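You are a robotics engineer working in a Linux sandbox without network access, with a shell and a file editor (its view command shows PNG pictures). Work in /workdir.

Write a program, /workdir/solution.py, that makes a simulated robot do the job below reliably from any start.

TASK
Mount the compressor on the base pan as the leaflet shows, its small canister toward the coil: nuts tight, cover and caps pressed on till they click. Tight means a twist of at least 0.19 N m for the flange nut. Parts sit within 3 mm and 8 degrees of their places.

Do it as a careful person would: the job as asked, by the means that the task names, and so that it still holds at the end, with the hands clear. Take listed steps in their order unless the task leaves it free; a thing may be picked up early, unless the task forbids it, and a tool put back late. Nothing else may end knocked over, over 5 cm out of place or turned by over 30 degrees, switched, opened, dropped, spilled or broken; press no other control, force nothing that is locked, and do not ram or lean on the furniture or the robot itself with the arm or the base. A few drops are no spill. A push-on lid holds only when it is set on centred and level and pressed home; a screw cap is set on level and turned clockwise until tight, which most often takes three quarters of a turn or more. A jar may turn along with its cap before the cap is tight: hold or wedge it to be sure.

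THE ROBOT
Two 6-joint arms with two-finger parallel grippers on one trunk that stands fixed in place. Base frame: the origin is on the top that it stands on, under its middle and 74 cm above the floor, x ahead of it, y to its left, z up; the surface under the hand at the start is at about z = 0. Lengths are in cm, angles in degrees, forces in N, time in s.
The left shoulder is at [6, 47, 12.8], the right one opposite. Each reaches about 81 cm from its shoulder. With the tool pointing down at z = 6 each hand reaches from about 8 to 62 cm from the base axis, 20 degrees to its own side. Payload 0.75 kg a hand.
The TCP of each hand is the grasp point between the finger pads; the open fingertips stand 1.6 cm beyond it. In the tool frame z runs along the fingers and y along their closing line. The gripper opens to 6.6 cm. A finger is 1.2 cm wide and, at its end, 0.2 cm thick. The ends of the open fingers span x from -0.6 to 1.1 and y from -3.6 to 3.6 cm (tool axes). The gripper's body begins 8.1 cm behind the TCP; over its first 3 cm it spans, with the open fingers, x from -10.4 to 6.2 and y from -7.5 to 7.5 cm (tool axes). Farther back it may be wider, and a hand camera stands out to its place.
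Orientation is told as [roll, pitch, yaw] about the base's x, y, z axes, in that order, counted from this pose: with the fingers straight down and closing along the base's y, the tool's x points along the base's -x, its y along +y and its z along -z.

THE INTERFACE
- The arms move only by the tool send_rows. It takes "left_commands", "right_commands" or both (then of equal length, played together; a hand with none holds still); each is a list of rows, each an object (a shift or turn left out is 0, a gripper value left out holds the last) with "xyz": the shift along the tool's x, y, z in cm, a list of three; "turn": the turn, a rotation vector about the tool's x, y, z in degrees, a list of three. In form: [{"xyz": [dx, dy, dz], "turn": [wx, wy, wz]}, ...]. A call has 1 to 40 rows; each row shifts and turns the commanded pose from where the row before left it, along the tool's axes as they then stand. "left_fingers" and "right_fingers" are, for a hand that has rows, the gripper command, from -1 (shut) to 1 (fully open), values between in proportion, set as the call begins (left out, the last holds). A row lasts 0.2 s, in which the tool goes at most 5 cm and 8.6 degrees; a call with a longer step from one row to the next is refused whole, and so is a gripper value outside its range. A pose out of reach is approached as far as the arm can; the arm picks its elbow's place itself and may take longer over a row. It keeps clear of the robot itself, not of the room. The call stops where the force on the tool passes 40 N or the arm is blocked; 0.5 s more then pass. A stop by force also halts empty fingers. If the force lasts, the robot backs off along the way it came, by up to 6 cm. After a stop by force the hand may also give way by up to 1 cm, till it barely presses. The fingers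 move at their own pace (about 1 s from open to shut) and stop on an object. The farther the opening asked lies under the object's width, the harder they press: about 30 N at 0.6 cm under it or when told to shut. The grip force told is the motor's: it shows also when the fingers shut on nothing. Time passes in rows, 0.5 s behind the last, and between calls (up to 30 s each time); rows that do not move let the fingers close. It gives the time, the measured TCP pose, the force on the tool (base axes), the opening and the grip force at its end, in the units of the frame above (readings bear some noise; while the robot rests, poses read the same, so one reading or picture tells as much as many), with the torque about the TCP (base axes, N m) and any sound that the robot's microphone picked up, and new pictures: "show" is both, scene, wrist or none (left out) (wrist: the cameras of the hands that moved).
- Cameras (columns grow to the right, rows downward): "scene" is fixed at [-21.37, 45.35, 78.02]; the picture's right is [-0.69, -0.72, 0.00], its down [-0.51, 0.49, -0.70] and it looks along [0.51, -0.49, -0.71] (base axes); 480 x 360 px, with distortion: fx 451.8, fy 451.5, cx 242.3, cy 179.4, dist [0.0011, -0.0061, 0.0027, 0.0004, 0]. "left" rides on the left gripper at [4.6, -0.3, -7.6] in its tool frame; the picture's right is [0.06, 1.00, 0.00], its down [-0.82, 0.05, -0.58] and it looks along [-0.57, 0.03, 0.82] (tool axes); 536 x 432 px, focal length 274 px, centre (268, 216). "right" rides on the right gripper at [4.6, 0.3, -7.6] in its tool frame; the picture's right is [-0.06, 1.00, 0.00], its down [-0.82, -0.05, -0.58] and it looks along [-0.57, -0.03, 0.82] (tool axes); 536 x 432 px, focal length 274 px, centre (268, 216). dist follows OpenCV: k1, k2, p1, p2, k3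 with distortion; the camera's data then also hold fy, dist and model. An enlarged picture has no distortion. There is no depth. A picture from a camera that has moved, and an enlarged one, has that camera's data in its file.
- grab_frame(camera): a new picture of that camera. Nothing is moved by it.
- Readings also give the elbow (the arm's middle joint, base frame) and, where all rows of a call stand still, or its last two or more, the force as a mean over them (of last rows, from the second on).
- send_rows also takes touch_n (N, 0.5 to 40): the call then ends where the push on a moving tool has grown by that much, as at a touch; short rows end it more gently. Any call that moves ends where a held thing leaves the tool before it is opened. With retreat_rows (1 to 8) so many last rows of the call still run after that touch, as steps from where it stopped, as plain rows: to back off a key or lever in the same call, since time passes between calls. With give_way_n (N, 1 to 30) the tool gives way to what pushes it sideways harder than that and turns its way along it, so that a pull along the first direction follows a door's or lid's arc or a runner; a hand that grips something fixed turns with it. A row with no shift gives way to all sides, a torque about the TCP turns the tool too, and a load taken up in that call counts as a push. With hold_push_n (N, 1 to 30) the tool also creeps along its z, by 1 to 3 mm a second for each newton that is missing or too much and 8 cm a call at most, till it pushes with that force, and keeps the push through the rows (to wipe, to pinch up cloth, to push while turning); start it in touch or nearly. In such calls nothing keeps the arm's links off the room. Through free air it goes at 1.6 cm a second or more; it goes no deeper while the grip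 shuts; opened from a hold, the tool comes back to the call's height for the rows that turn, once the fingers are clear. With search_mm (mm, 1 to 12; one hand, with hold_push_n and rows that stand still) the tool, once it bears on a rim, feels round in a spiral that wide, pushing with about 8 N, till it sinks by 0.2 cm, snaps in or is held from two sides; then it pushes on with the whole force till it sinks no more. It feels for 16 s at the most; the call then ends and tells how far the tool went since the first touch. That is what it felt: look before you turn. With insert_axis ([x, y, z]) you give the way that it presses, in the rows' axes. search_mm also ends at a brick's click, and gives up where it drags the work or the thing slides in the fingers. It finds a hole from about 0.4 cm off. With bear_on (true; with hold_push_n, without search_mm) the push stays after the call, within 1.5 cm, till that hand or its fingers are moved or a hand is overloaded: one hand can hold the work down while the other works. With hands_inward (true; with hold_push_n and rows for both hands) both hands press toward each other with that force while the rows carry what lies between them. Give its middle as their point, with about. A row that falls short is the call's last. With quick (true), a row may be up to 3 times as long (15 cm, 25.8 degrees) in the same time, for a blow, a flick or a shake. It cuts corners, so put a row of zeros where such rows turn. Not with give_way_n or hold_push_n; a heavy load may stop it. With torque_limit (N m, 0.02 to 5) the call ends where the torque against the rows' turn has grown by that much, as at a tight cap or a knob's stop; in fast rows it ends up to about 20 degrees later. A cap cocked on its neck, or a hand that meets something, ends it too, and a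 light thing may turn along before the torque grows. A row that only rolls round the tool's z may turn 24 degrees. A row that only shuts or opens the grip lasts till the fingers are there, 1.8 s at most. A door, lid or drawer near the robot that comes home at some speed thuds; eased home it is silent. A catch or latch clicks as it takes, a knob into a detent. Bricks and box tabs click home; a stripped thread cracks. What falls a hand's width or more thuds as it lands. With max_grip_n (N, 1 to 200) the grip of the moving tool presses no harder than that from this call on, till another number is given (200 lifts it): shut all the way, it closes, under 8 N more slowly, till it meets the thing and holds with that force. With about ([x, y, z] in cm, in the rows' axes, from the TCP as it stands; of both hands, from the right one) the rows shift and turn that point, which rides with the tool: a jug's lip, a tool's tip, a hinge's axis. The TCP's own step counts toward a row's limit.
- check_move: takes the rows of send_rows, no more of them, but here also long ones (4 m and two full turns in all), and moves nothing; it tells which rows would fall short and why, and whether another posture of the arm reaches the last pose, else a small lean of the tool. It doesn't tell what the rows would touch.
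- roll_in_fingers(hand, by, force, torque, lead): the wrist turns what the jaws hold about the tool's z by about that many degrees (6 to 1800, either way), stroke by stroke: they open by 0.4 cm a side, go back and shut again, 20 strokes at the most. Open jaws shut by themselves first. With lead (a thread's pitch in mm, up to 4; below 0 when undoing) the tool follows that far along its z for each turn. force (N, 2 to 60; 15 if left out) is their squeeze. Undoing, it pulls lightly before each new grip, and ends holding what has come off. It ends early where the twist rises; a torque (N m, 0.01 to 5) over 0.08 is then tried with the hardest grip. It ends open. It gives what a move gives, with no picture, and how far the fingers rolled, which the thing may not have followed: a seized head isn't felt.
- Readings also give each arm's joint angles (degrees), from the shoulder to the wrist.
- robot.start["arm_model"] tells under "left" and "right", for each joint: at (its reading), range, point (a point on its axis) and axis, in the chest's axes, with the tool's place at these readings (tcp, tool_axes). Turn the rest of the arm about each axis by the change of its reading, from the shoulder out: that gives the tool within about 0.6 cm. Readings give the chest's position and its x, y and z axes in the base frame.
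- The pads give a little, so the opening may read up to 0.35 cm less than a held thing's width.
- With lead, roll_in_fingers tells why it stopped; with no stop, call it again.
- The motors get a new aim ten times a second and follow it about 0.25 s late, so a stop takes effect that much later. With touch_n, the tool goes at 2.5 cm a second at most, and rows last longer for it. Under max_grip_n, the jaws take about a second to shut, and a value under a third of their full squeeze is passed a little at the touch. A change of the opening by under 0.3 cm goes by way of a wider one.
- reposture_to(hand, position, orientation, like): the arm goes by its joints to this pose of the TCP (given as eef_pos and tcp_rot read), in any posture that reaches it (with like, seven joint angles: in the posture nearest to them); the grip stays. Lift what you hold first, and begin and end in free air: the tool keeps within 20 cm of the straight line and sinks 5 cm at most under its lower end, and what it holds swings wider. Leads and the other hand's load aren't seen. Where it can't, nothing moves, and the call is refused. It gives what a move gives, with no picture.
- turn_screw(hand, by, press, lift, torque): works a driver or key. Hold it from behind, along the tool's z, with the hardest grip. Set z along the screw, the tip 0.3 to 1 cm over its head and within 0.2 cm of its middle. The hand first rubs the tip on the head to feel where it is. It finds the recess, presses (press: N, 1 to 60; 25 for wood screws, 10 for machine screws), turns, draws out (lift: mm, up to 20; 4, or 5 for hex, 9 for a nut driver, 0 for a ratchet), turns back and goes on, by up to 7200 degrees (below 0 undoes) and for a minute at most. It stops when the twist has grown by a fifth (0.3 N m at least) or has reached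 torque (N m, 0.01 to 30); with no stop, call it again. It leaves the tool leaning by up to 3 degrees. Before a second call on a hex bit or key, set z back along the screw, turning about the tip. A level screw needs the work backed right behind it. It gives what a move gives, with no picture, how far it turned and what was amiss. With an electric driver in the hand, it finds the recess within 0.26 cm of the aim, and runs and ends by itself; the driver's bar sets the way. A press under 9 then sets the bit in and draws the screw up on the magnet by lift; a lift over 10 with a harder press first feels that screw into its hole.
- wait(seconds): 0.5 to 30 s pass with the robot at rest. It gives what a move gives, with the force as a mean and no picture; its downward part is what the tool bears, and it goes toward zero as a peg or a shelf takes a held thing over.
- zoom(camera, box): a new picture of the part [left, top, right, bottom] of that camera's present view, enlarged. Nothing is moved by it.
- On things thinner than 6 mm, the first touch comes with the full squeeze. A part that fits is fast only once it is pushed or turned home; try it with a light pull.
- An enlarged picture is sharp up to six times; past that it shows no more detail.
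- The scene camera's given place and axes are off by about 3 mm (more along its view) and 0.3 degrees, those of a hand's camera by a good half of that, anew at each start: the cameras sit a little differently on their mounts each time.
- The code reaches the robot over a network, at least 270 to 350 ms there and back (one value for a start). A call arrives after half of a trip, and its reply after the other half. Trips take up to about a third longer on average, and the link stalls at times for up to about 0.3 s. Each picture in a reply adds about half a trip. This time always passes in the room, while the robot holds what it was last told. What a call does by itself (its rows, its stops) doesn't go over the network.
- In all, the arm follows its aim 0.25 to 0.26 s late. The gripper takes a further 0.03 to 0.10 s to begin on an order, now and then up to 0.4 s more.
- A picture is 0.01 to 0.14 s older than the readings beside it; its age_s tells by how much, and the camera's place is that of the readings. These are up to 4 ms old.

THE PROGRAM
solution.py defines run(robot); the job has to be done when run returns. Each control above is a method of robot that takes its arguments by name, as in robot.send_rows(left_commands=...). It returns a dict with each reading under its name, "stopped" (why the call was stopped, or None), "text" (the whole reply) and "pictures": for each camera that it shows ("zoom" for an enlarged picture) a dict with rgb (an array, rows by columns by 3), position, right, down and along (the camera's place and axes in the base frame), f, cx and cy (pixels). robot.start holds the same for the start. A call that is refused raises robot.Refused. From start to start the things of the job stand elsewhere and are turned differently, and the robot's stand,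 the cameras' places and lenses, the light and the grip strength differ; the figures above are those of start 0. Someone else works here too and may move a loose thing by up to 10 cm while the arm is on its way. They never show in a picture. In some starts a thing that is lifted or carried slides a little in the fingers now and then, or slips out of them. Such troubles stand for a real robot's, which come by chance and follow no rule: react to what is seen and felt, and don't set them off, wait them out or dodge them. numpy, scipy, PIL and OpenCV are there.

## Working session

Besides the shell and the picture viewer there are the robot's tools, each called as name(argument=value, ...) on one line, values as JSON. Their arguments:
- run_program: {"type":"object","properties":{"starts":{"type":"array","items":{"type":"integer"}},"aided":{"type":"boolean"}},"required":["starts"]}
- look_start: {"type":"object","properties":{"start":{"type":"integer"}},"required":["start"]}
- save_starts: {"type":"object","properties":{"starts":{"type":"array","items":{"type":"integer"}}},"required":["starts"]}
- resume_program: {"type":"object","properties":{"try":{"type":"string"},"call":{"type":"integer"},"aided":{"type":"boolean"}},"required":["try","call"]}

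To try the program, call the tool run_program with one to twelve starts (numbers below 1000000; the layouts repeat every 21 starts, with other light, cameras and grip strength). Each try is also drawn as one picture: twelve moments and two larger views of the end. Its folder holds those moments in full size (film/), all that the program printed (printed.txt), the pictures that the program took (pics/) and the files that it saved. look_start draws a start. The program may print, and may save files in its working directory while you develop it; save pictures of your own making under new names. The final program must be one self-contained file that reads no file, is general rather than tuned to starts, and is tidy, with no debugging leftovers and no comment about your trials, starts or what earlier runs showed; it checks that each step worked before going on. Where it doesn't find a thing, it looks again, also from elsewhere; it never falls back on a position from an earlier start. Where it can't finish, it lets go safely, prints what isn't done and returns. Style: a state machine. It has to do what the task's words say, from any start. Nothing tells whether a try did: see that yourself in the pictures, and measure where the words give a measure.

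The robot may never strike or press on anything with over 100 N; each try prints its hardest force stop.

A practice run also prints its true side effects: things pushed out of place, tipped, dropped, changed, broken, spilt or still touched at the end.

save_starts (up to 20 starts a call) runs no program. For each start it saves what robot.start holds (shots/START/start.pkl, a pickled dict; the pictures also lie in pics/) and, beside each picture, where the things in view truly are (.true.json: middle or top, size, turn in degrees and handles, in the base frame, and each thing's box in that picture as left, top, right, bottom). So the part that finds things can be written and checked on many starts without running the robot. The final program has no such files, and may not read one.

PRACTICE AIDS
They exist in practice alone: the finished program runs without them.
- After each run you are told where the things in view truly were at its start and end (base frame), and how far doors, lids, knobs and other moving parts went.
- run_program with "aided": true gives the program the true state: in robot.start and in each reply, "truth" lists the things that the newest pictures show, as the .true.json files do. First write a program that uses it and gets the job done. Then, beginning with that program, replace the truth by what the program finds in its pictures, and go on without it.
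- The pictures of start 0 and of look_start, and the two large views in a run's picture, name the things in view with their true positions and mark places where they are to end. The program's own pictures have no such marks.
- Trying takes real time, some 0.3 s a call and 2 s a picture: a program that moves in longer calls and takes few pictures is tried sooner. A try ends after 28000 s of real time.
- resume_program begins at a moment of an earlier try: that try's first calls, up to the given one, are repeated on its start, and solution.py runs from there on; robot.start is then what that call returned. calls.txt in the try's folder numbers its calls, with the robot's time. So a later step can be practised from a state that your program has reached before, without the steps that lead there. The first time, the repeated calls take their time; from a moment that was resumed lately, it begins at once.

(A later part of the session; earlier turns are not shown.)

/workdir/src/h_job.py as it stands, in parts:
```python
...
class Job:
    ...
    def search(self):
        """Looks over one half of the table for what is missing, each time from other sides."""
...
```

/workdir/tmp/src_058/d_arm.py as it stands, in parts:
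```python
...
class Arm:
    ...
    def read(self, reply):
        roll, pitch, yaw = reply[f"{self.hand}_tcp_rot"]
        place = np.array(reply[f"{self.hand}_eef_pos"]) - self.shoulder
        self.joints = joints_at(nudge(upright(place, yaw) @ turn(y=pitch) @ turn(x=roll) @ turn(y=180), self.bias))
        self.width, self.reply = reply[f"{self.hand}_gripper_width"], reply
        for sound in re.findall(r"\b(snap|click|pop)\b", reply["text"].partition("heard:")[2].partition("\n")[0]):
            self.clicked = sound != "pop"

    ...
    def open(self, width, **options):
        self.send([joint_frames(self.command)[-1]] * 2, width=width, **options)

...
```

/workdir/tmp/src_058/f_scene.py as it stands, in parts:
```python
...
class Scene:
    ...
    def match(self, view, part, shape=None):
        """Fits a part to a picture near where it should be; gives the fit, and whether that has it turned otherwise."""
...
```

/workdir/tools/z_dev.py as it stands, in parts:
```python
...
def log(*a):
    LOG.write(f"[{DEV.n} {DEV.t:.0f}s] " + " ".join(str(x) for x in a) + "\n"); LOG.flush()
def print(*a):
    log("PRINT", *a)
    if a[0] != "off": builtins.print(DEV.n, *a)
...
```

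```bash
cd /workdir; W=200 tools/lgu 060_start81 545 625 | cut -c1-150;  tools/mv 060_start81 584 597 | cut -c1-230
```

```text
[546] fit flange nut q0.66 s1.00 at[43.53 -42.03 -0. ] yaw43.6 tilt0.1 
[546] STATE grasp flange nut right w6.61 cost2.6 stroke0.0 lean20 to seat4
[550] fit flange nut q0.68 s1.00 at[43.55 -42.04 0. ] yaw43.6 tilt0.0 
[555] lower 4 miss [-0.03 -0.01 0.01] lead [0.12 0.63 0.5 0.14 -0.19 -0.38]
[558] fit flange nut q0.83 s0.61 at[43.52 -42.04 -0.27] yaw44.1 tilt1.1 
[558] STATE carry flange nut right w1.22
[561] fit flange nut q0.83 s0.61 at[43.65 -42.06 2.3 ] yaw44.6 tilt1.5 
[563] STATE align flange nut right w1.22
[565] fit landmark q0.94 s0.69 at[31.15 -10.83 0.16] yaw-0.6 tilt0.3 
[567] fit flange nut q0.78 s0.61 at[30.56 -3.95 5.21] yaw-146.2 tilt1.0 
[567] STATE insert flange nut right w1.22
[572] lower 4 miss [0. 0.09 0.03] lead [0.12 -0.47 0.23 0.05 -0.07 0.32]
[576] lower 4 miss [0.04 -0.05 -0.04] lead [0.27 -0.09 0.69 -0.01 -0.09 0.28]
[576] STATE release flange nut right w1.22
[577] push [0. 0. 0.] at [32.07 -5.77 3.09] F [-2.1, -5.7, -1.3] lead [-0. 0.01 -0.14 -0. 0.12 -0.03]
[579] STATE check flange nut right w2.82
[581] fit flange nut q0.82 s1.00 at[32.09 -5.79 2.99] yaw-145.9 tilt0.5 
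[581] STATE straddle flange nut right w2.82
[585] fit flange nut q0.85 s1.00 at[32.09 -5.8 3.03] yaw-146.9 tilt0.5 
[590] lower 4 miss [0.01 0.05 0.11] lead [0.22 0.48 0.62 0.14 -0.29 0.37]
[590] STATE run_down flange nut right w2.82 cost10.7 stroke40 lean20 to seat4
[593] fit flange nut q0.79 s1.00 at[32.06 -5.78 3.06] yaw154.9 tilt0.1 
[596] PRINT flange nut, run_down: the fingers missed the nut
[596] STATE recover flange nut right w0.0
[599] STATE choose flange nut right w2.41
[599] STATE straddle flange nut right w2.41
[606] fit compressor q0.63 s0.89 at[29. -10.91 2.43] yaw-1.0 tilt0.3 
[610] fit flange nut q0.25 s1.00 at[32.1 -5.62 3.07] yaw168.1 tilt0.5 
[612] fit flange nut q0.25 s1.00 at[32.05 -5.59 3.17] yaw154.8 tilt0.6 
[615] fit flange nut q0.25 s1.00 at[32.16 -5.59 3.22] yaw154.6 tilt0.6 
[618] fit flange nut q0.23 s1.00 at[32.15 -5.65 3.24] yaw153.8 tilt0.6 
[621] fit flange nut q0.23 s1.00 at[31.77 -5.62 3.2 ] yaw154.3 tilt1.3 
[621] PRINT flange nut, straddle: the nut does not show on its stud
[621] STATE recover flange nut left w2.81
[624] STATE choose flange nut left w3.99
[624] STATE straddle flange nut left w3.99
586 r rows1 [-0.01 -0.2 0.06 0. 0. 0. ] pos[32.94 -4.18 6.5] F[-7.8 -13.6 -1.9] T[0.07 -0.06 0.07] w2.82 g0.1
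 glide [0.18 0. -0.07] went [0.2 -0.03 -0.11 0. 0. -0.2 ] lead [-0.45 1.07 -1.09 0.14 0.71 0.08]
587 r rows2 [-0.06 0.31 0.37 0. 0. 0. ] pos[33.01 -4.13 6.31] F[1.8 3.2 1.2] T[-0.12 0.04 0.06] w2.82 g0.0
 glide [-0.01 0.02 -0.45] went [0.07 0.05 -0.19 0.21 -0.18 -0.04] lead [-0.03 0.16 1.11 0.22 -0.54 0.47]
588 r rows2 [-0.18 0. 0.52 0. 0. 0. ] pos[32.99 -4.14 5.73] F[2.4 4.7 1.1] T[-0.09 0.03 0.06] w2.82 g0.1
 glide [-0. -0. -0.45] went [-0.02 -0.01 -0.58 0.1 0. -0.01] lead [-0.02 0.27 0.89 0.16 -0.33 0.44]
589 r rows2 [-0.26 0.17 0.48 0. 0. 0. ] pos[32.92 -4.19 5.21] F[3.5 5.3 1.8] T[-0.1 0.0 0.06] w2.82 g0.0
 glide [-0.03 -0.01 -0.45] went [-0.07 -0.05 -0.52 -0.1 -0. -0.21] lead [0.14 0.31 0.83 0.2 -0.4 0.41]
590 r rows1 [-0.11 0.03 0.21 0. 0. 0. ] pos[32.91 -4.21 5.03] F[-2.3 -4.6 0.2] T[0.01 0.01 0.1] w2.82 g0.1
 glide [0. 0.01 -0.15] went [-0.01 -0.02 -0.18 0.1 0. -0.11] lead [0.22 0.48 0.62 0.14 -0.29 0.37]
591 r rows5 [0.26 0.17 -1.25 7.8 -0.5 -19.3 ] {'right_fingers': -0.2727272727272727} pos[32.7 -4.2 5.14] F[6.4 13.3 -1.4] T[-0.04 0.06 -0.09] w2.38 g0.0
 swing 20.0 at 19.5 e [0.02 -0.02 -0.01]
594 r rows8 [0. -0.88 1.02 -14.4 -0.3 38.3 ] {'torque_limit': 0.1 'right_fingers': -1.0} pos[33.36 -4.21 5.32] F[-5.1 -8.3 3.0] T[-0.04 -0.05 0.1] w1.34 g33.5
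 swing -20.0 at -19.8 e [0.17 0. 0.15]
595 r rows8 [0.31 1.13 -0.76 14. 0.1 -38.6 ] {'right_fingers': -0.2727272727272727} pos[32.57 -4.14 5.1] F[6.7 13.4 -0.2] T[-0.05 0.07 -0.13] w2.48 g0.1
 swing 20.0 at 19.8 e [-0.14 0.05 -0.08]
596 r rows8 [0.14 -0.98 1. -14.1 -0.3 38.5 ] {'torque_limit': 0.1 'right_fingers': -1.0} pos[33.34 -4.2 5.14] F[-7.8 -14.5 -1.1] T[0.08 -0.07 0.1] w0.0 g23.0
 swing -20.0 at -19.9 e [0.15 0.02 -0.03]
597 r rows3 [0.17 0.22 -0.49 0.3 -0.4 -0.5 ] pos[33.33 -4.16 5.05] F[5.8 8.9 0.7] T[-0.03 0.15 0.04] w0.0 g23.2
```

```bash
cd /workdir && W=200 tools/lgu 060_start83 735 800 | cut -c1-150;  tools/mv 060_start83 766 780 | cut -c1-230
```

```text
[737] fit flange nut q0.74 s0.60 at[16.71 -34.26 2.59] yaw30.0 tilt1.5 
[739] STATE align flange nut right w1.23
[741] fit landmark q0.93 s1.00 at[29.94 0.09 0.13] yaw3.0 tilt0.0 
[743] fit flange nut q0.79 s0.61 at[20.21 1.23 4.57] yaw-176.5 tilt1.0 
[743] STATE insert flange nut right w1.23
[750] lower 6 miss [-0.02 0.01 0.19] lead [-0.06 0.5 0.52 -0.22 -0.25 -0.2 ]
[752] lower 2 miss [0.02 -0.02 0.03] lead [0.2 0.41 0.67 -0.06 -0.21 -0.24]
[752] STATE release flange nut right w1.23
[753] push [0. 0. 0.] at [22.13 -0.27 3.07] F [-1.6, -8.9, -2.6] lead [-0. -0.02 0.04 -0. -0.05 -0.09]
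[755] STATE check flange nut right w2.82
[757] fit flange nut q0.84 s1.00 at[22.08 -0.23 3.02] yaw-176.9 tilt0.7 
[757] STATE straddle flange nut right w2.82
[764] fit compressor q0.64 s0.93 at[28. 0.1 2.27] yaw3.1 tilt0.1 
[768] fit flange nut q0.89 s1.00 at[22.25 -0.06 2.96] yaw-117.0 tilt0.6 
[772] lower 3 miss [-0.04 -0.11 0.07] lead [-0.32 0.49 0.63 0.13 -0.35 -0.43]
[772] STATE run_down flange nut left w2.83 cost5.4 stroke90 lean29 to seat5
[775] fit flange nut q0.88 s1.00 at[22.23 -0.07 2.98] yaw-116.7 tilt0.1 
[779] PRINT flange nut, run_down: the fingers missed the nut
[779] STATE recover flange nut left w0.03
[782] STATE choose flange nut left w2.41
[782] STATE straddle flange nut left w2.41
[786] fit flange nut q0.24 s1.00 at[21.75 0.14 3.01] yaw-106.1 tilt0.1 
[788] fit flange nut q0.24 s1.00 at[21.75 -0.08 3.22] yaw-116.6 tilt1.0 
[791] fit flange nut q0.23 s1.00 at[22.13 -0.41 3.1 ] yaw-116.6 tilt1.3 
[794] fit flange nut q0.22 s1.00 at[21.79 0.18 3.19] yaw-116.7 tilt0.5 
[797] fit flange nut q0.22 s1.00 at[21.72 -0.09 3.19] yaw-116.5 tilt1.1 
[797] PRINT flange nut, straddle: the nut does not show on its stud
[797] STATE recover flange nut left w2.8
[800] STATE choose flange nut left w4.0
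[800] STATE straddle flange nut left w4.0
766 l rows25 [-11.51 -3.29 12.14 -22. 15.1 113.1 ] pos[21.65 0.03 6.65] F[0.8 -1.2 2.6] T[0.12 0.04 -0.02] w2.83 g0.1
769 l rows1 [0.83 0.41 0.07 0. 0. 0. ] pos[21.88 -0.04 6.49] F[-1.6 9.5 -0.1] T[-0.11 -0.01 0.02] w2.83 g0.0
 glide [0.25 -0.12 -0.2 ] went [0.26 -0.09 -0.1 0.5 -0.01 -0.21] lead [0.23 0.73 -0.21 0.19 -0.27 0.58]
770 l rows2 [-0.25 -0.36 0.37 0. 0. 0. ] pos[21.9 -0.11 6.12] F[0.4 -5.0 2.2] T[0.1 0.07 -0.02] w2.83 g0.1
 glide [-0. -0.02 -0.45] went [0.02 -0.07 -0.37 -0. 0.09 -0.19] lead [0.26 0.05 0.81 0.18 -0.3 -0.33]
771 l rows2 [-0.76 0.02 0.78 0. 0. 0. ] pos[21.92 -0.01 5.5] F[1.0 -1.9 2.4] T[0.09 0.05 0.0] w2.83 g0.0
 glide [-0.01 0.02 -0.45] went [0.03 0.1 -0.62 -0.51 -0.1 0.34] lead [-0.06 0.66 0.63 0.14 -0.21 -0.29]
772 l rows2 [-0.43 0.11 0.26 0. 0. 0. ] pos[21.9 0.03 4.92] F[-0.4 1.6 2.7] T[0.13 0.04 0.03] w2.83 g0.0
 glide [-0.03 -0.03 -0.45] went [-0.02 0.04 -0.58 0.35 -0.01 0.21] lead [-0.32 0.49 0.63 0.13 -0.35 -0.43]
773 l rows8 [0.88 0.89 -0.21 20.9 -1. -40.7 ] {'left_fingers': -0.2727272727272727} pos[22.34 -0.69 5.15] F[-2.5 13.8 0.1] T[-0.04 -0.04 -0.13] w2.4 g0.1
 swing 45.0 at 44.8 e [0.16 -0.18 0.16]
776 l rows1 [0.05 -0.67 -0.62 0. 0. 0. ] pos[22.1 -0.4 4.85] F[3.4 -14.6 -1.5] T[-0.04 -0.05 -0.1] w2.4 g0.1
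 glide [-0.13 0.16 -0.13] went [-0.24 0.31 -0.31 0.61 0.03 0.46] lead [-0.17 -0.45 0. -0.18 0.24 -0.24]
777 l rows15 [0.15 -0.96 0.19 -44.5 2. 79.5 ] {'torque_limit': 0.1 'left_fingers': -1.0} pos[22.17 0.53 5.1] F[-0.1 -7.7 -2.4] T[0.08 -0.05 0.08] w1.54 g25.2
 swing -45.0 at -44.7 e [0.28 -0.07 0.28]
778 l rows14 [0.35 1.7 0.87 44.5 -2.7 -79.4 ] {'left_fingers': -0.2727272727272727} pos[22.18 -0.61 5.12] F[-3.1 13.8 0.2] T[-0.08 -0.02 -0.12] w2.39 g0.1
 swing 45.0 at 44.8 e [-0. -0.08 0.13]
779 l rows15 [0.2 -1.64 -0.3 -44.7 2.1 79.4 ] {'torque_limit': 0.1 'left_fingers': -1.0} pos[22.06 0.55 4.88] F[0.6 -8.6 -2.9] T[0.04 -0.05 0.08] w0.03 g19.3
 swing -45.0 at -44.7 e [0.18 -0.03 0.05]
780 l rows3 [-0.05 0.32 0.26 0.1 -0.1 0.1 ] pos[21.98 0.56 4.86] F[0.0 -0.1 -1.2] T[-0.14 -0.05 -0.01] w0.03 g19.0
```

```bash
cd /workdir && cat > tmp/first.py <<'E'
import re,glob,numpy as np,sys
np.set_printoptions(suppress=True,precision=2)
vec=lambda s: np.array([float(x) for x in s.replace(',',' ').split()])
out=[]
for r in sorted(sum([glob.glob(f'runs/{p}_*') for p in sys.argv[1:]],[])):
    L=open(r+'/log.txt').read().split('\n'); firsts=[]; armed=False
    for l in L:
        if 'STATE check flange' in l: armed=True
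        if armed and 'STATE run_down' in l: firsts.append((int(re.match(r'\[(\d+)',l)[1]),re.search(r'stroke\S+ lean\S+ to \S+',l)[0])); armed=False
    M=open(r+'/moves.txt').read().split('\n')
    for n,info in firsts:
        e=None; k=0; res=[]
        for i,l in enumerate(M):
            m=re.match(r'(\d+) t',l)
            if m: cur=int(m[1]); line=l
            if cur<=n: continue
            if l.startswith('      glide'): e=e+vec(re.search(r'went \[(.*?)\]',l)[1])[:3]
            if l.startswith('      swing'):
                e2=vec(re.search(r' e \[(.*?)\]',l)[1])
                if 'torque_limit' in line:
                    res.append((e,e2-e,float(re.search(r' w(\S+) g',line)[1]))); k+=1
                    if k==2: break
                e=e2
        if len(res)==2: out.append((res[0][1][2],f"{r[5:]} {n} {info} start{res[0][0]} d{res[0][1]} lat{np.hypot(*res[0][1][:2]):.2f} w{res[0][2]} then w{res[1][2]}"))
out.sort(reverse=True); print(len(out))
for z,s in out[:45]: print(s)
print('...'); 
for z,s in out[45:]:
    if float(s.split('w')[-1])<0.9: print(s)
print(np.percentile([z for z,_ in out],[0,10,25,50,75]))
E
python3 tmp/first.py 048 049 058 059 060
```

```text
170
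060_start83 772 stroke90 lean29 to seat5 start[-0.08  0.13 -0.15] d[ 0.36 -0.2   0.43] lat0.41 w1.54 then w0.03
059_start71 815 stroke40 lean36 to seat6 start[ 0.18  0.01 -0.06] d[-0.13 -0.09  0.2 ] lat0.16 w1.21 then w1.36
059_start74 358 stroke40 lean20 to seat4 start[ 0.01  0.05 -0.18] d[0.13 0.   0.2 ] lat0.13 w1.54 then w1.21
058_start69 338 stroke40 lean20 to seat4 start[-0.    0.05  0.02] d[0.07 0.15 0.18] lat0.17 w1.18 then w1.32
060_start85 772 stroke40 lean29 to seat6 start[-0.08 -0.19 -0.14] d[0.11 0.03 0.17] lat0.11 w1.22 then w1.39
048_start32 293 stroke40 lean20 to seat4 start[-0.05  0.02  0.01] d[0.16 0.08 0.17] lat0.18 w1.34 then w1.38
060_start81 590 stroke40 lean20 to seat4 start[ 0.02 -0.02 -0.01] d[0.15 0.02 0.16] lat0.15 w1.34 then w0.0
049_start34 346 stroke40 lean36 to seat4 start[-0.14 -0.01 -0.03] d[0.15 0.08 0.16] lat0.17 w1.23 then w1.35
060_start84 1052 stroke60 lean20 to seat6 start[-0.16 -0.06 -0.11] d[0.1  0.02 0.16] lat0.10 w1.2 then w1.22
059_start74 918 stroke40 lean29 to seat6 start[-0.07 -0.07 -0.14] d[ 0.04 -0.03  0.15] lat0.05 w1.18 then w1.21
058_start69 807 stroke40 lean29 to seat6 start[-0.1  -0.09 -0.11] d[0.07 0.02 0.15] lat0.07 w1.37 then w1.22
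060_start4214 768 stroke50 lean-10 to seat5 start[ 0.07  0.16 -0.03] d[-0.04 -0.33  0.15] lat0.33 w1.21 then w1.23
060_start4214 1000 stroke50 lean-20 to seat6 start[-0.16 -0.1  -0.2 ] d[0.32 0.   0.15] lat0.32 w1.63 then w1.35
058_start64 798 stroke40 lean29 to seat6 start[-0.07 -0.16 -0.25] d[-0.05 -0.06  0.13] lat0.08 w1.23 then w1.38
048_start27 800 stroke40 lean29 to seat6 start[-0.1  -0.12 -0.08] d[0.01 0.03 0.13] lat0.03 w1.19 then w1.36
059_start62 905 stroke40 lean29 to seat6 start[-0.33 -0.05 -0.19] d[ 0.25 -0.15  0.13] lat0.29 w1.37 then w1.23
049_start47 922 stroke40 lean29 to seat6 start[ 0.06  0.03 -0.02] d[0.08 0.03 0.12] lat0.09 w1.2 then w1.32
058_start61 816 stroke40 lean29 to seat6 start[-0.05 -0.08 -0.08] d[0.1  0.02 0.12] lat0.10 w1.22 then w1.2
060_start90 830 stroke40 lean29 to seat6 start[-0.19 -0.16 -0.16] d[ 0.07 -0.11  0.12] lat0.13 w1.24 then w1.2
060_start82 832 stroke60 lean20 to seat6 start[-0.14 -0.12 -0.13] d[-0.04 -0.1   0.11] lat0.11 w1.22 then w1.19
049_start38 861 stroke40 lean29 to seat6 start[-0.09 -0.08 -0.14] d[0.12 0.07 0.11] lat0.14 w1.38 then w1.21
058_start66 858 stroke40 lean29 to seat6 start[-0.15 -0.12 -0.1 ] d[ 0.07 -0.05  0.1 ] lat0.09 w1.37 then w1.22
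049_start42 850 stroke40 lean29 to seat6 start[0.03 0.12 0.04] d[ 0.05 -0.02  0.1 ] lat0.05 w1.2 then w1.2
059_start72 301 stroke50 lean36 to seat4 start[-0.13 -0.09  0.02] d[ 0.06 -0.11  0.1 ] lat0.13 w1.22 then w1.21
058_start67 621 stroke60 lean-20 to seat5 start[-0.03  0.14 -0.02] d[ 0.13 -0.38  0.1 ] lat0.40 w1.59 then w1.38
059_start79 816 stroke40 lean29 to seat6 start[ 0.11 -0.03  0.03] d[-0.06  0.11  0.09] lat0.13 w1.2 then w1.37
058_start65 786 stroke60 lean20 to seat6 start[0.03 0.14 0.09] d[ 0.09 -0.04  0.09] lat0.10 w1.37 then w1.41
049_start37 398 stroke40 lean29 to seat4 start[ 0.03 -0.07 -0.  ] d[ 0.04 -0.04  0.09] lat0.06 w1.54 then w1.22
058_start57 606 stroke60 lean-20 to seat5 start[-0.02  0.07 -0.01] d[ 0.05 -0.26  0.08] lat0.26 w1.19 then w1.57
060_start87 352 stroke40 lean29 to seat4 start[-0.03  0.02  0.  ] d[-0.01 -0.02  0.07] lat0.02 w1.39 then w1.24
049_start36 573 stroke60 lean-20 to seat5 start[ 0.05 -0.    0.  ] d[-0.05 -0.23  0.07] lat0.24 w1.24 then w1.55
048_start25 307 stroke50 lean-20 to seat4 start[-0.09  0.04 -0.05] d[0.04 0.06 0.06] lat0.07 w1.21 then w1.2
060_start88 714 stroke90 lean-30 to seat5 start[-0.01  0.04  0.02] d[-0.13 -0.09  0.06] lat0.16 w1.38 then w1.21
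060_start87 878 stroke60 lean20 to seat6 start[-0.08 -0.05 -0.09] d[ 0.05 -0.14  0.06] lat0.15 w1.23 then w1.25
059_start62 445 stroke60 lean20 to seat4 start[-0.19 -0.03 -0.12] d[0.17 0.07 0.06] lat0.18 w1.35 then w1.21
048_start35 296 stroke40 lean20 to seat4 start[0.05 0.05 0.  ] d[0.01 0.04 0.06] lat0.04 w1.24 then w1.22
048_start30 293 stroke50 lean36 to seat4 start[-0.08 -0.22  0.05] d[0.02 0.02 0.06] lat0.03 w1.37 then w1.32
048_start28 526 stroke60 lean-20 to seat5 start[ 0.07 -0.02 -0.02] d[-0.1  -0.16  0.06] lat0.19 w1.22 then w1.21
058_start70 700 stroke60 lean-20 to seat5 start[ 0.07  0.08 -0.08] d[ 0.   -0.37  0.06] lat0.37 w1.59 then w1.4
059_start78 566 stroke60 lean-20 to seat5 start[0.01 0.04 0.02] d[-0.06 -0.17  0.05] lat0.18 w1.23 then w1.25
059_start72 553 stroke90 lean29 to seat5 start[ 0.01  0.2  -0.13] d[ 0.09 -0.2   0.05] lat0.22 w1.4 then w1.22
059_start80 311 stroke40 lean29 to seat4 start[-0.14 -0.13  0.14] d[0.07 0.06 0.05] lat0.09 w1.44 then w1.24
049_start54 785 stroke40 lean29 to seat6 start[ 0.07 -0.1   0.1 ] d[0.09 0.13 0.04] lat0.16 w1.2 then w1.38
049_start40 806 stroke40 lean29 to seat6 start[0.17 0.   0.09] d[-0.22 -0.06  0.04] lat0.23 w1.18 then w1.36
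059_start68 809 stroke40 lean29 to seat6 start[0.05 0.02 0.  ] d[-0.06 -0.07  0.04] lat0.09 w1.25 then w1.38
...
[-0.25 -0.17 -0.08 -0.03  0.04]
```

```bash
cd /workdir && W=200 tools/lgu 060_start81 1290 1366 | cut -c1-130; W=200 tools/lgu 060_start83 1085 1195 | cut -c1-130
```

```text
[1301] STATE choose flange nut left w6.57
[1301] STATE approach flange nut left w6.57 cost4.6 stroke0.0 lean-20 to seat6
[1308] fit compressor q0.74 s0.95 at[28.59 -10.13 2.31] yaw3.5 tilt0.1 
[1311] STATE inspect flange nut right w6.58
[1326] fit flange nut T180 q0.60 s1.00 at[29.5 -0.32 0.5 ] yaw26.3 tilt0.2 
[1326] STATE choose flange nut right w6.58
[1326] STATE approach flange nut right w6.58 cost5.1 stroke0.0 lean29 to [45.47 53. 0.69]
[1334] fit flange nut T180 q0.97 s1.00 at[29.3 -0.45 0.35] yaw26.1 tilt0.1 
[1334] STATE grasp flange nut left w6.6 cost5.7 stroke0.0 lean29 to [45.47 53. 0.69]
[1338] fit flange nut T180 q0.96 s1.00 at[29.52 -0.32 0.47] yaw26.3 tilt0.2 
[1344] lower 5 miss [-0.07 -0.02 -0.02] lead [-0.15 0.85 -0.42 0.13 -0.07 -0.55]
[1345] PRINT flange nut, grasp: the fingers missed the part
[1345] STATE recover flange nut left w1.6
[1348] STATE choose flange nut left w2.82
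[1348] STATE approach flange nut left w2.82 cost5.1 stroke0.0 lean29 to [45.47 53. 0.69]
[1352] fit flange nut T180 q0.95 s1.00 at[29.61 -0.3 0.39] yaw26.2 tilt0.2 
[1352] STATE grasp flange nut left w6.59 cost5.8 stroke0.0 lean29 to [45.47 53. 0.69]
[1356] fit flange nut T180 q0.97 s1.00 at[29.6 -0.33 0.47] yaw26.3 tilt0.2 
[1361] lower 4 miss [0.08 0.01 -0.04] lead [0.53 0.66 0.47 -0.27 0.08 0.57]
[1362] PRINT flange nut, grasp: the fingers missed the part
[1362] STATE recover flange nut left w1.62
[1365] STATE choose flange nut left w2.8
[1365] STATE approach flange nut left w2.8 cost5.4 stroke0.0 lean-30 to [45.47 53. 0.69]
[1091] fit compressor q0.67 s0.96 at[27.8 0.26 2.3 ] yaw1.2 tilt0.1 
[1095] STATE inspect flange nut right w2.79
[1112] fit flange nut T100 q0.00 s0.00 at[23.75 -2.54 0.45] yaw85.8 tilt0.1 
[1112] STATE choose flange nut right w2.79
[1112] PRINT flange nut, choose: no hand has the reach and the room for it
[1112] STATE recover flange nut right w2.79
[1115] STATE choose flange nut right w3.99
[1115] STATE search flange nut right w3.99
[1135] STATE choose flange nut right w6.61
[1135] STATE approach flange nut right w6.61 cost11.4 stroke0.0 lean-30 to seat6
[1138] STATE inspect flange nut right w3.39
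[1155] fit flange nut T100 q0.00 s0.00 at[23.74 -2.52 0.44] yaw87.2 tilt0.4 
[1155] STATE choose flange nut right w3.39
[1155] STATE approach flange nut right w3.39 cost10.3 stroke0.0 lean36 to [50. -48. 0.]
[1160] fit flange nut T100 q0.54 s0.98 at[23.73 -2.53 0.43] yaw87.1 tilt0.4 
[1160] STATE grasp flange nut right w2.8 cost10.0 stroke0.0 lean36 to [45. -53. 0.]
[1164] fit flange nut T100 q0.59 s0.98 at[23.74 -2.53 0.43] yaw87.0 tilt0.5 
[1172] lower 7 miss [0.02 -0.02 0.02] lead [-0.19 0.8 0.5 -0.25 -0.15 0.18]
[1173] PRINT flange nut, grasp: the fingers missed the part
[1173] STATE recover flange nut right w1.62
[1176] STATE choose flange nut right w2.85
[1176] STATE approach flange nut right w2.85 cost10.5 stroke0.0 lean-30 to [45. -53. 0.]
[1179] fit flange nut T100 q0.58 s0.98 at[23.81 -2.39 0.45] yaw83.7 tilt0.4 
[1179] STATE grasp flange nut right w2.85 cost10.9 stroke0.0 lean-30 to [45. -53. 0.]
[1183] fit flange nut T100 q0.61 s1.00 at[23.81 -2.37 0.48] yaw83.7 tilt0.4 
[1190] lower 6 miss [-0.07 -0.01 0.1 ] lead [-0.19 0.59 0.32 0.37 -0.2 -0.42]
[1191] PRINT flange nut, grasp: the fingers missed the part
[1191] STATE recover flange nut right w1.66
[1194] STATE choose flange nut right w2.84
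[1194] STATE approach flange nut right w2.84 cost12.0 stroke0.0 lean-30 to [45. -53. 0.]
```

```bash
cd /workdir && grep -h "STATE run_down\|STATE tighten\|fit compressor\|STATE choose\|TWIST" runs/060_start84/log.txt | awk 'BEGIN{p=""} /run_down/{k=$6 $8 $9 $10 $12; if(k==p) next; p=k} {print}' | sed -n '18,70p' | cut -c1-125
```

```text
[241 485s]    fit compressor q0.67 shown0.81 at[25.96 -2.23  4.6 ] yaw0.3 tilt0.3 moved[-0.01  0.    0.    0.03  0.09  0.06] 
[246 498s]    fit compressor q0.67 shown0.81 at[26.   -2.25  4.65] yaw-0.1 tilt0.0 moved[-0.    0.    0.    0.03  0.04  0.  ]
[246 498s]    fit compressor q0.67 shown0.81 at[26.01 -2.25  4.65] yaw-0.2 tilt0.0 moved[-0.    0.    0.35  0.02  0.03 -0.03]
[260 525s]    fit compressor q0.71 shown0.80 at[28.77  0.49  5.89] yaw-1.2 tilt0.7 moved[-0.13  0.11 -0.02  0.93  1.1  -0.26]
[265 536s]    fit compressor q0.65 shown0.79 at[26.11 -2.06  4.77] yaw-0.2 tilt0.5 moved[-0.01  0.02  0.01  0.14  0.11  0.17]
[265 536s]    fit compressor q0.65 shown0.79 at[26.12 -2.06  4.77] yaw-0.2 tilt0.5 moved[-0.01  0.02  0.01  0.15  0.1   0.15]
[287 572s]    fit compressor q0.75 shown0.94 at[28.88  0.32  2.3 ] yaw-0.9 tilt0.4 moved[ 0.03 -0.1  -0.    0.04  0.27 -0.7 ]
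[287 572s] STATE choose compressor left w6.61  cpu95
[328 679s] STATE choose flange nut right w2.82  cpu117
[379 794s] STATE run_down flange nut left w2.82 cost9.1 stroke40 lean29 to seat4 cpu130
[393 827s] STATE run_down flange nut left w1.38 cost9.1 stroke40 lean29 to seat4 cpu131
[408 860s] STATE run_down flange nut left w1.17 cost9.1 stroke40 lean29 to seat4 cpu131
[423 894s] STATE run_down flange nut left w1.35 cost9.1 stroke40 lean29 to seat4 cpu131
[439 931s] STATE run_down flange nut left w1.36 cost9.1 stroke40 lean29 to seat4 cpu132
[456 967s] STATE run_down flange nut left w1.4 cost9.1 stroke40 lean29 to seat4 cpu132
[473 1005s] STATE run_down flange nut left w1.2 cost9.1 stroke40 lean29 to seat4 cpu133
[490 1040s] STATE run_down flange nut left w1.34 cost9.1 stroke40 lean29 to seat4 cpu133
[507 1077s] STATE run_down flange nut left w1.2 cost9.1 stroke40 lean29 to seat4 cpu134
[523 1112s] STATE run_down flange nut left w1.37 cost9.1 stroke40 lean29 to seat4 cpu134
[555 1182s] STATE run_down flange nut left w1.22 cost9.1 stroke40 lean29 to seat4 cpu135
[572 1220s] STATE run_down flange nut left w1.41 cost9.1 stroke40 lean29 to seat4 cpu136
[597 1276s]    fit compressor q0.70 shown0.95 at[27.85  0.43  2.3 ] yaw4.5 tilt0.1 moved[ 0.5  -0.39  0.09  0.03  0.01  4.75]
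[606 1298s] STATE tighten flange nut left w2.78 cost16.6 stroke20 lean20 to seat4 cpu142
[618 1317s]    TWIST 0.07 friction0.09 firedFalse flat4 w1.21>1.21 g26.9 e[-0.03 -0.05 -0.01] trim0.00
[630 1340s]    fit compressor q0.69 shown0.95 at[27.88  0.43  2.27] yaw4.6 tilt0.0 moved[ 0.16 -0.18  0.06  0.02  0.03  0.14]
[639 1361s] STATE run_down flange nut left w2.77 cost8.6 stroke60 lean20 to seat4 cpu149
[667 1424s]    fit compressor q0.69 shown0.95 at[27.99  0.35  2.27] yaw4.5 tilt0.0 moved[ 0.07 -0.19  0.06  0.    0.03 -0.18]
[676 1446s] STATE tighten flange nut left w2.78 cost16.4 stroke20 lean20 to seat4 cpu155
[687 1464s]    TWIST 0.35 friction0.10 firedFalse flat-1 w1.2>1.34 g26.7 e[ 0.02  0.15 -0.11] trim0.00
[691 1469s] STATE tighten flange nut left w2.41 cost16.4 stroke20 lean20 to seat4 cpu156
[702 1489s]    TWIST 0.33 friction0.09 firedFalse flat1 w1.26>1.29 g26.7 e[-0.01  0.15 -0.12] trim0.00
[711 1508s]    fit compressor q0.70 shown0.95 at[27.9   0.43  2.28] yaw4.6 tilt0.0 moved[ 0.08 -0.19  0.07 -0.    0.01  0.15]
[711 1508s] STATE choose flange nut left w6.54  cpu158
[719 1541s]    fit compressor q0.67 shown0.97 at[27.7   0.44  2.32] yaw4.0 tilt0.2 moved[-0.19 -0.    0.11  0.04 -0.19 -0.65]
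[772 1663s]    fit compressor q0.69 shown0.92 at[27.87  0.46  2.34] yaw4.4 tilt0.1 moved[ 0.2   0.05  0.01 -0.04  0.06  0.34]
[780 1681s] STATE run_down flange nut left w2.76 cost4.9 stroke90 lean29 to seat5 cpu174
[797 1733s] STATE run_down flange nut left w1.4 cost4.9 stroke90 lean29 to seat5 cpu175
[814 1790s] STATE run_down flange nut left w1.21 cost4.9 stroke90 lean29 to seat5 cpu176
[830 1844s] STATE run_down flange nut left w1.39 cost4.9 stroke90 lean29 to seat5 cpu177
[845 1896s] STATE run_down flange nut left w1.25 cost4.9 stroke90 lean29 to seat5 cpu177
[864 1956s] STATE run_down flange nut left w1.39 cost4.9 stroke90 lean29 to seat5 cpu179
[886 2023s]    fit compressor q0.70 shown0.93 at[27.79  0.68  2.33] yaw3.7 tilt0.1 moved[-0.   -0.15  0.01 -0.04  0.07 -0.7 ]
[895 2045s] STATE tighten flange nut left w2.76 cost14.6 stroke20 lean20 to seat5 cpu185
[905 2062s]    TWIST 0.22 friction0.10 firedFalse flat-3 w1.21>1.29 g27.1 e[-0.04  0.12 -0.12] trim0.00
[909 2067s] STATE tighten flange nut left w2.41 cost14.6 stroke20 lean20 to seat5 cpu186
[919 2086s]    TWIST 0.19 friction0.09 firedFalse flat-4 w1.21>1.29 g26.7 e[-0.04  0.05 -0.13] trim0.00
[923 2090s] STATE tighten flange nut left w2.43 cost14.6 stroke20 lean20 to seat5 cpu187
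[935 2111s]    TWIST 0.05 friction0.09 firedFalse flat-5 w1.18>1.3 g26.7 e[-0.03  0.17 -0.11] trim0.00
[939 2116s] STATE tighten flange nut left w2.42 cost14.6 stroke20 lean20 to seat5 cpu188
[951 2137s]    TWIST 0.10 friction0.10 firedFalse flat-6 w1.23>1.33 g26.7 e[-0.07  0.11 -0.19] trim0.00
[963 2160s]    fit compressor q0.71 shown0.93 at[27.8   0.79  2.34] yaw3.3 tilt0.0 moved[ 0.03 -0.16  0.01 -0.03  0.04 -0.4 ]
[972 2180s] STATE tighten flange nut left w2.74 cost14.7 stroke20 lean20 to seat5 cpu195
[982 2196s]    TWIST -0.19 friction0.13 firedTrue flat5 w1.26>1.25 g27.1 e[-0.06  0.02 -0.18] trim0.00
```

```bash
cd /workdir && W=250 tools/lgu 060_start86 205 245 | cut -c1-250; tools/mv 060_start86 224 232 | cut -c1-330; echo; W=250 tools/lgu 060_start4214 225 345 | cut -c1-200
```

```text
[208] fit compressor q0.76 s1.00 at[35.39 20.07 -0.06] yaw163.6 tilt0.2 
[208] STATE grasp compressor left w6.6 cost0.1 stroke0.0 lean10 to seat3
[212] fit compressor q0.67 s0.98 at[35.37 20.04 -0.04] yaw163.7 tilt0.2 
[222] lower 9 miss [-0.04 -0. 0.03] lead [0.02 0.54 0.6 -0.08 -0.23 0.01]
[225] fit compressor q0.72 s0.78 at[35.36 20.02 0.01] yaw163.5 tilt0.3 
[225] STATE carry compressor left w5.54
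[228] fit compressor q0.68 s0.78 at[35.21 20.16 1.95] yaw163.5 tilt0.1 
[229] !! ['stops so far: 1, the hardest at 40 N', 'stopped in row 38 (left hand): the force on the tool passed its limit at 40 N (the readings are from after the stop); the commanded pose is now the measured one']
[229] PRINT compressor, carry: the arm was stopped on its way
[229] STATE recover compressor left w5.54
[230] STATE carry compressor left w5.54
[233] fit compressor q0.70 s0.78 at[25.55 -6.72 6.49] yaw-1.0 tilt4.8 
[234] STATE align compressor left w5.54
[236] fit landmark q0.64 s0.48 at[30.15 -5.92 0.17] yaw-0.5 tilt0.0 
[238] fit compressor q0.69 s0.78 at[26.29 -7.48 5.11] yaw-0.6 tilt0.2 
[238] STATE insert compressor left w5.54
[243] lower 4 miss [-0.01 0.01 -0.04] lead [0.16 -1.12 0.98 -0.01 -0.34 0.01]
226 l rows10 [0.06 -0.08 -4.13 0.1 -2.4 0.4 ] pos[36.0 20.49 9.73] F[1.0 -0.8 -11.6] T[-0.12 -0.18 -0.03] w5.54 g19.5
229 l rows39 [-24.89 3.86 -5.1 -20. -1.9 163.2 ] pos[25.97 -6.79 13.17] F[-2.6 8.3 -7.8] T[0.07 0.04 0.03] w5.54 g20.2 stopped in row 38 (left hand): the force on the tool passed its limit at 40 N (th
230 l rows3 [0. 0. 0. 0. 0. 0.] pos[25.93 -6.74 12.22] F[4.5 -15.0 -2.8] T[0.12 0.06 0.02] w5.54 g20.0 None ['stops so far: 1 the hardest at 40 N']
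231 l rows10 [0.16 -0.07 -1.28 1. -0.7 0.5 ] pos[25.86 -6.47 14.33] F[-7.2 19.2 -11.5] T[-0.09 0.13 0.04] w5.54 g20.1 None ['stops so far: 1 the hardest at 40 N']

[225] fit compressor q0.64 s0.86 at[9.54 21.16 2.38] yaw-1.9 tilt0.4 
[227] STATE align compressor left w5.51
[229] fit landmark q0.75 s0.55 at[20.45 -5.02 0.57] yaw0.0 tilt0.4 
[231] fit compressor q0.60 s0.85 at[15.67 -7.37 3.95] yaw-3.1 tilt2.1 
[232] !! ['stops so far: 1, the hardest at 40 N', 'stopped in row 1 (left hand): the force on the tool passed its limit at 40 N (the readings are from after the stop); the commanded pose is now the me
[234] fit landmark q0.76 s0.52 at[20.44 -4.96 0.12] yaw0.0 tilt0.0 
[236] fit compressor q0.61 s0.85 at[15.75 -7.02 1.9 ] yaw0.5 tilt2.2 
[239] fit landmark q0.73 s0.53 at[20.42 -4.96 0.17] yaw0.0 tilt0.1 
[241] fit compressor q0.56 s0.84 at[15.79 -7.07 1.64] yaw-0.8 tilt1.4 
[244] fit landmark q0.79 s0.53 at[20.43 -4.94 0.13] yaw0.0 tilt0.1 
[246] fit compressor q0.63 s0.85 at[15.85 -7.09 1.66] yaw-0.5 tilt0.7 
[246] STATE insert compressor left w5.51
[247] lower 0 miss [0.95 -0.26 0.37] lead [0.29 -1.14 0.57 -0.12 0.14 0.3 ]
[250] lower 3 miss [0.47 0.07 0.04] lead [0.76 0.01 0.63 -0.12 -0.02 0.35]
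[253] lower 3 miss [0.31 0.2 -0.44] lead [0.62 0.37 1.34 0.11 -0.67 0.1 ]
[253] STATE release compressor left w5.51
[254] push [0. 0. 0.] at [18.18 -5.16 2.64] F [0.6, -7.8, -7.2] lead [-0.02 0.03 0.18 -0.08 -0.14 -0.02]
[256] STATE check compressor left w6.62
[258] fit compressor q0.64 s0.88 at[18.36 -5.35 2.6 ] yaw-1.8 tilt0.7 
[261] fit compressor q0.62 s0.85 at[18.37 -5.27 2.4 ] yaw-1.9 tilt0.5 
[264] fit compressor q0.72 s0.96 at[18.33 -5.25 2.44] yaw-1.9 tilt0.6 
[267] fit compressor q0.69 s0.87 at[18.32 -5.29 2.4 ] yaw-1.9 tilt0.6 
[267] PRINT compressor, check: the part is not on its seat
[267] STATE recover compressor left w6.62
[270] STATE choose compressor left w6.62
[270] STATE approach compressor left w6.62 cost0.1 stroke0.0 lean-0 to seat3
[273] fit compressor q0.62 s0.90 at[18.36 -5.26 2.38] yaw-1.9 tilt0.6 
[273] STATE grasp compressor left w6.62 cost0.1 stroke0.0 lean-0 to seat3
[277] fit compressor q0.60 s0.91 at[18.39 -5.27 2.41] yaw-1.9 tilt0.6 
[287] lower 9 miss [-0.02 -0.02 0.06] lead [0.21 -0.14 0.02 -0.01 0.11 0.09]
[290] fit compressor q0.67 s0.72 at[18.26 -5.27 2.45] yaw-2.2 tilt1.0 
[290] STATE carry compressor left w5.54
[293] fit compressor q0.67 s0.72 at[18.18 -5.01 4.57] yaw-2.2 tilt1.1 
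[294] STATE align compressor left w5.54
[296] fit landmark q0.52 s0.53 at[21.43 -3.37 -0.17] yaw-0.2 tilt0.9 
[298] fit compressor q0.62 s0.72 at[21.87 -5.11 4.91] yaw0.9 tilt0.6 
[301] fit landmark q0.77 s0.56 at[20.81 -3.87 0.34] yaw-3.4 tilt1.1 
[303] fit compressor q0.64 s0.71 at[21.96 -5.12 4.59] yaw0.3 tilt2.7 
[306] fit landmark q0.78 s0.27 at[21.08 -3.78 0.23] yaw-1.6 tilt0.1 
[308] fit compressor q0.63 s0.71 at[21.45 -5.26 4.04] yaw-4.0 tilt0.2 
[311] fit landmark q0.76 s0.30 at[21. -3.88 0.26] yaw-2.0 tilt0.1 
[313] fit compressor q0.67 s0.70 at[21.52 -5.39 4.39] yaw-1.2 tilt0.4 
[314] STATE insert compressor left w5.54
[320] lower 5 miss [-0.03 0.03 0.17] lead [-0.31 -0.27 0.73 0.1 -0.27 -0.27]
[323] lower 3 miss [-0.09 0.08 -0.58] lead [-0.32 0.06 0.93 0.04 -0.39 -0.29]
[323] PRINT compressor, insert: the part does not go onto its seat
[323] STATE recover compressor left w5.54
[324] STATE carry compressor left w5.54
[327] fit compressor q0.64 s0.71 at[19.05 -3.9 6.23] yaw-2.1 tilt0.3 
[328] STATE align compressor left w5.54
[330] fit landmark q0.77 s0.50 at[20.99 -3.89 0.22] yaw-3.0 tilt0.0 
[332] fit compressor q0.61 s0.71 at[22.27 -3.97 4.96] yaw-2.4 tilt0.2 
[332] STATE insert compressor left w5.54
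[335] lower 2 miss [-0.02 -0.01 -0.02] lead [-0.24 -0.63 0.31 0.13 -0.03 -0.25]
[339] lower 4 miss [-0.08 0.07 -0.6 ] lead [-0.34 -0.38 1.16 0.04 -0.52 -0.32]
[339] PRINT compressor, insert: the part does not go onto its seat
[339] STATE recover compressor left w5.54
[340] STATE carry compressor left w5.54
[343] fit compressor q0.64 s0.71 at[19.06 -3.76 6.4 ] yaw-1.9 tilt0.2 
[344] STATE align compressor left w5.54
```

```bash
cd /workdir && W=200 tools/lgu 060_start84 1000 1310 | grep -v "lower\|push" | cut -c1-112 | head -70; grep "fit landmark" runs/060_start86/log.txt | sed -n 3,8p | cut -c1-100
```

```text
[1004] fit flange nut q0.55 s1.00 at[47.06 -3.17 0. ] yaw22.3 tilt0.0 
[1004] STATE approach flange nut right w6.59 cost3.0 stroke0.0 lean20 to seat6
[1009] fit flange nut q0.82 s1.00 at[47.08 -3.26 -0.05] yaw22.4 tilt0.1 
[1009] STATE grasp flange nut right w6.6 cost3.0 stroke0.0 lean20 to seat6
[1013] fit flange nut q0.84 s1.00 at[47.06 -3.24 -0.01] yaw22.7 tilt0.1 
[1021] fit flange nut q0.74 s0.60 at[47.21 -3.19 0.01] yaw22.2 tilt0.7 
[1021] STATE carry flange nut right w1.23
[1024] fit flange nut q0.77 s0.60 at[47.29 -3.08 2.74] yaw21.9 tilt0.9 
[1025] STATE align flange nut right w1.23
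[1027] fit landmark q0.91 s1.00 at[29.76 0.97 0.33] yaw2.9 tilt0.0 
[1029] fit flange nut q0.76 s0.60 at[30.54 -6.82 4.91] yaw22.2 tilt0.6 
[1029] STATE insert flange nut right w1.23
[1039] STATE release flange nut right w1.25
[1042] STATE check flange nut right w2.81
[1044] fit flange nut q0.78 s1.00 at[30.95 -4.03 3.19] yaw23.3 tilt0.1 
[1044] STATE straddle flange nut right w2.81
[1048] fit flange nut q0.84 s1.00 at[30.94 -4.03 3.22] yaw25.4 tilt0.0 
[1052] STATE run_down flange nut right w2.81 cost8.3 stroke60 lean20 to seat6
[1055] fit flange nut q0.87 s1.00 at[30.89 -4.04 3.26] yaw-34.3 tilt0.0 
[1069] STATE run_down flange nut right w1.25 cost8.3 stroke60 lean20 to seat6
[1072] fit flange nut q0.82 s0.83 at[30.84 -4.09 3.18] yaw13.5 tilt0.1 
[1085] STATE run_down flange nut right w1.22 cost8.3 stroke60 lean20 to seat6
[1088] fit flange nut q0.85 s1.00 at[30.86 -4.05 3.03] yaw-46.5 tilt0.1 
[1101] STATE run_down flange nut right w1.22 cost8.3 stroke60 lean20 to seat6
[1104] fit flange nut q0.83 s0.88 at[30.77 -4.1 2.92] yaw-46.1 tilt0.2 
[1117] STATE run_down flange nut right w1.2 cost8.3 stroke60 lean20 to seat6
[1120] fit flange nut q0.83 s1.00 at[30.78 -4.09 2.81] yaw-46.3 tilt0.1 
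[1134] STATE run_down flange nut right w1.58 cost8.3 stroke60 lean20 to seat6
[1137] fit flange nut q0.85 s0.83 at[30.6 -4.14 2.71] yaw-96.1 tilt0.2 
[1150] STATE run_down flange nut right w1.22 cost8.3 stroke60 lean20 to seat6
[1153] fit flange nut q0.85 s0.95 at[30.52 -4.22 2.61] yaw-165.5 tilt0.1 
[1167] STATE run_down flange nut right w1.22 cost8.3 stroke60 lean20 to seat6
[1170] fit flange nut q0.83 s1.00 at[30.56 -4.2 2.48] yaw-106.7 tilt0.1 
[1172] !! ['stopped in row 10 (right hand): the torque grew by the amount asked; the commanded pose is now the m
[1175] fit flange nut q0.82 s1.00 at[30.5 -4.3 2.49] yaw-159.6 tilt0.1 
[1177] !! ['stopped in row 4 (right hand): the torque grew by the amount asked; the commanded pose is now the me
[1180] fit flange nut q0.80 s1.00 at[30.49 -4.28 2.5 ] yaw-159.9 tilt0.2 
[1185] fit compressor q0.76 s0.93 at[27.32 0.57 2.45] yaw1.5 tilt0.1 
[1185] STATE straddle flange nut right w6.61
[1189] fit flange nut q0.89 s1.00 at[30.51 -4.28 2.46] yaw-159.5 tilt0.2 
[1193] STATE tighten flange nut right w2.81 cost15.7 stroke20 lean29 to seat6
[1195] fit flange nut q0.88 s1.00 at[30.51 -4.29 2.48] yaw-159.6 tilt0.0 
[1205] TWIST 0.20 friction0.09 firedFalse flat0 w1.22>1.27 g27.3 e[-0.03 -0.15 -0.04] trim0.00
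[1209] fit flange nut q0.87 s1.00 at[30.46 -4.37 2.46] yaw-101.5 tilt0.2 
[1209] STATE tighten flange nut right w2.37 cost15.7 stroke20 lean29 to seat6
[1211] fit flange nut q0.88 s1.00 at[30.46 -4.37 2.47] yaw-101.2 tilt0.1 
[1221] TWIST 0.20 friction0.08 firedFalse flat-1 w1.24>1.29 g27.2 e[-0.12 -0.07 -0. ] trim0.00
[1225] fit flange nut q0.88 s1.00 at[30.35 -4.47 2.46] yaw-102.3 tilt0.1 
[1225] STATE tighten flange nut right w2.38 cost15.7 stroke20 lean29 to seat6
[1227] fit flange nut q0.87 s1.00 at[30.36 -4.47 2.47] yaw-162.0 tilt0.1 
[1236] TWIST 0.21 friction0.06 firedFalse flat-2 w1.24>1.31 g27.1 e[0.01 0.11 -0.04] trim0.00
[1240] fit flange nut q0.88 s1.00 at[30.33 -4.46 2.47] yaw-163.1 tilt0.1 
[1240] STATE tighten flange nut right w2.39 cost15.7 stroke20 lean29 to seat6
[1242] fit flange nut q0.88 s1.00 at[30.33 -4.46 2.47] yaw-163.3 tilt0.1 
[1252] TWIST 0.04 friction0.08 firedFalse flat-3 w1.2>1.28 g26.9 e[-0.21 -0.34 -0.16] trim0.00
[1256] fit flange nut q0.88 s1.00 at[30.24 -4.51 2.49] yaw-167.0 tilt0.1 
[1259] fit flange nut q0.87 s1.00 at[30.25 -4.5 2.49] yaw-107.5 tilt0.1 
[1266] fit compressor q0.73 s0.94 at[27.08 0.36 2.45] yaw0.8 tilt0.1 
[1266] STATE straddle flange nut right w6.58
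[1270] fit flange nut q0.86 s1.00 at[30.22 -4.46 2.43] yaw-166.1 tilt0.4 
[1274] STATE tighten flange nut right w2.75 cost18.8 stroke20 lean20 to seat6
[1276] fit flange nut q0.82 s1.00 at[30.21 -4.5 2.47] yaw-167.2 tilt0.0 
[1285] !! ['stopped in row 4 (right hand): the torque grew by the amount asked; the commanded pose is now the me
[1285] TWIST -0.17 friction0.13 firedTrue flat0 w1.26>1.25 g26.9 e[0.05 0.04 -0.09] trim0.00
[1289] fit flange nut q0.83 s1.00 at[30.25 -4.45 2.49] yaw133.2 tilt0.1 
[1294] fit compressor q0.71 s0.93 at[27.14 0.41 2.43] yaw0.7 tilt0.1 
[1294] STATE choose flange nut right w6.57
[1294] STATE approach overload protector right w6.57 cost1.8 stroke0.0 lean10 to seat7
[1301] fit compressor q0.73 s0.93 at[27.32 0.5 2.36] yaw1.2 tilt0.1 
[1306] fit overload protector q0.79 s1.00 at[5.54 9.76 0.03] yaw-0.0 tilt0.0 
[66 147s]    fit landmark q0.98 shown1.00 at[30.29 -5.87  0.18] yaw-0.9 tilt0.2 moved[ 0.25 -0.15 -0
[117 229s]    fit landmark q0.87 shown1.00 at[30.08 -5.77  0.21] yaw-0.8 tilt0.0 moved[-0.02  0.02 -
[177 328s]    fit landmark q0.96 shown1.00 at[30.09 -5.79  0.2 ] yaw-0.8 tilt0.0 moved[ 0.01 -0.   -
[236 447s]    fit landmark q0.64 shown0.48 at[30.15 -5.92  0.17] yaw-0.5 tilt0.0 moved[ 0.07 -0.13 -
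[329 679s]    fit landmark q0.90 shown1.00 at[30.18 -5.7   0.17] yaw-0.5 tilt0.0 moved[ 0.07  0.15 -
[586 1280s]    fit landmark q0.93 shown0.72 at[28.95 -4.67  0.26] yaw2.6 tilt0.1 moved[ 0.05 -0.1   
```

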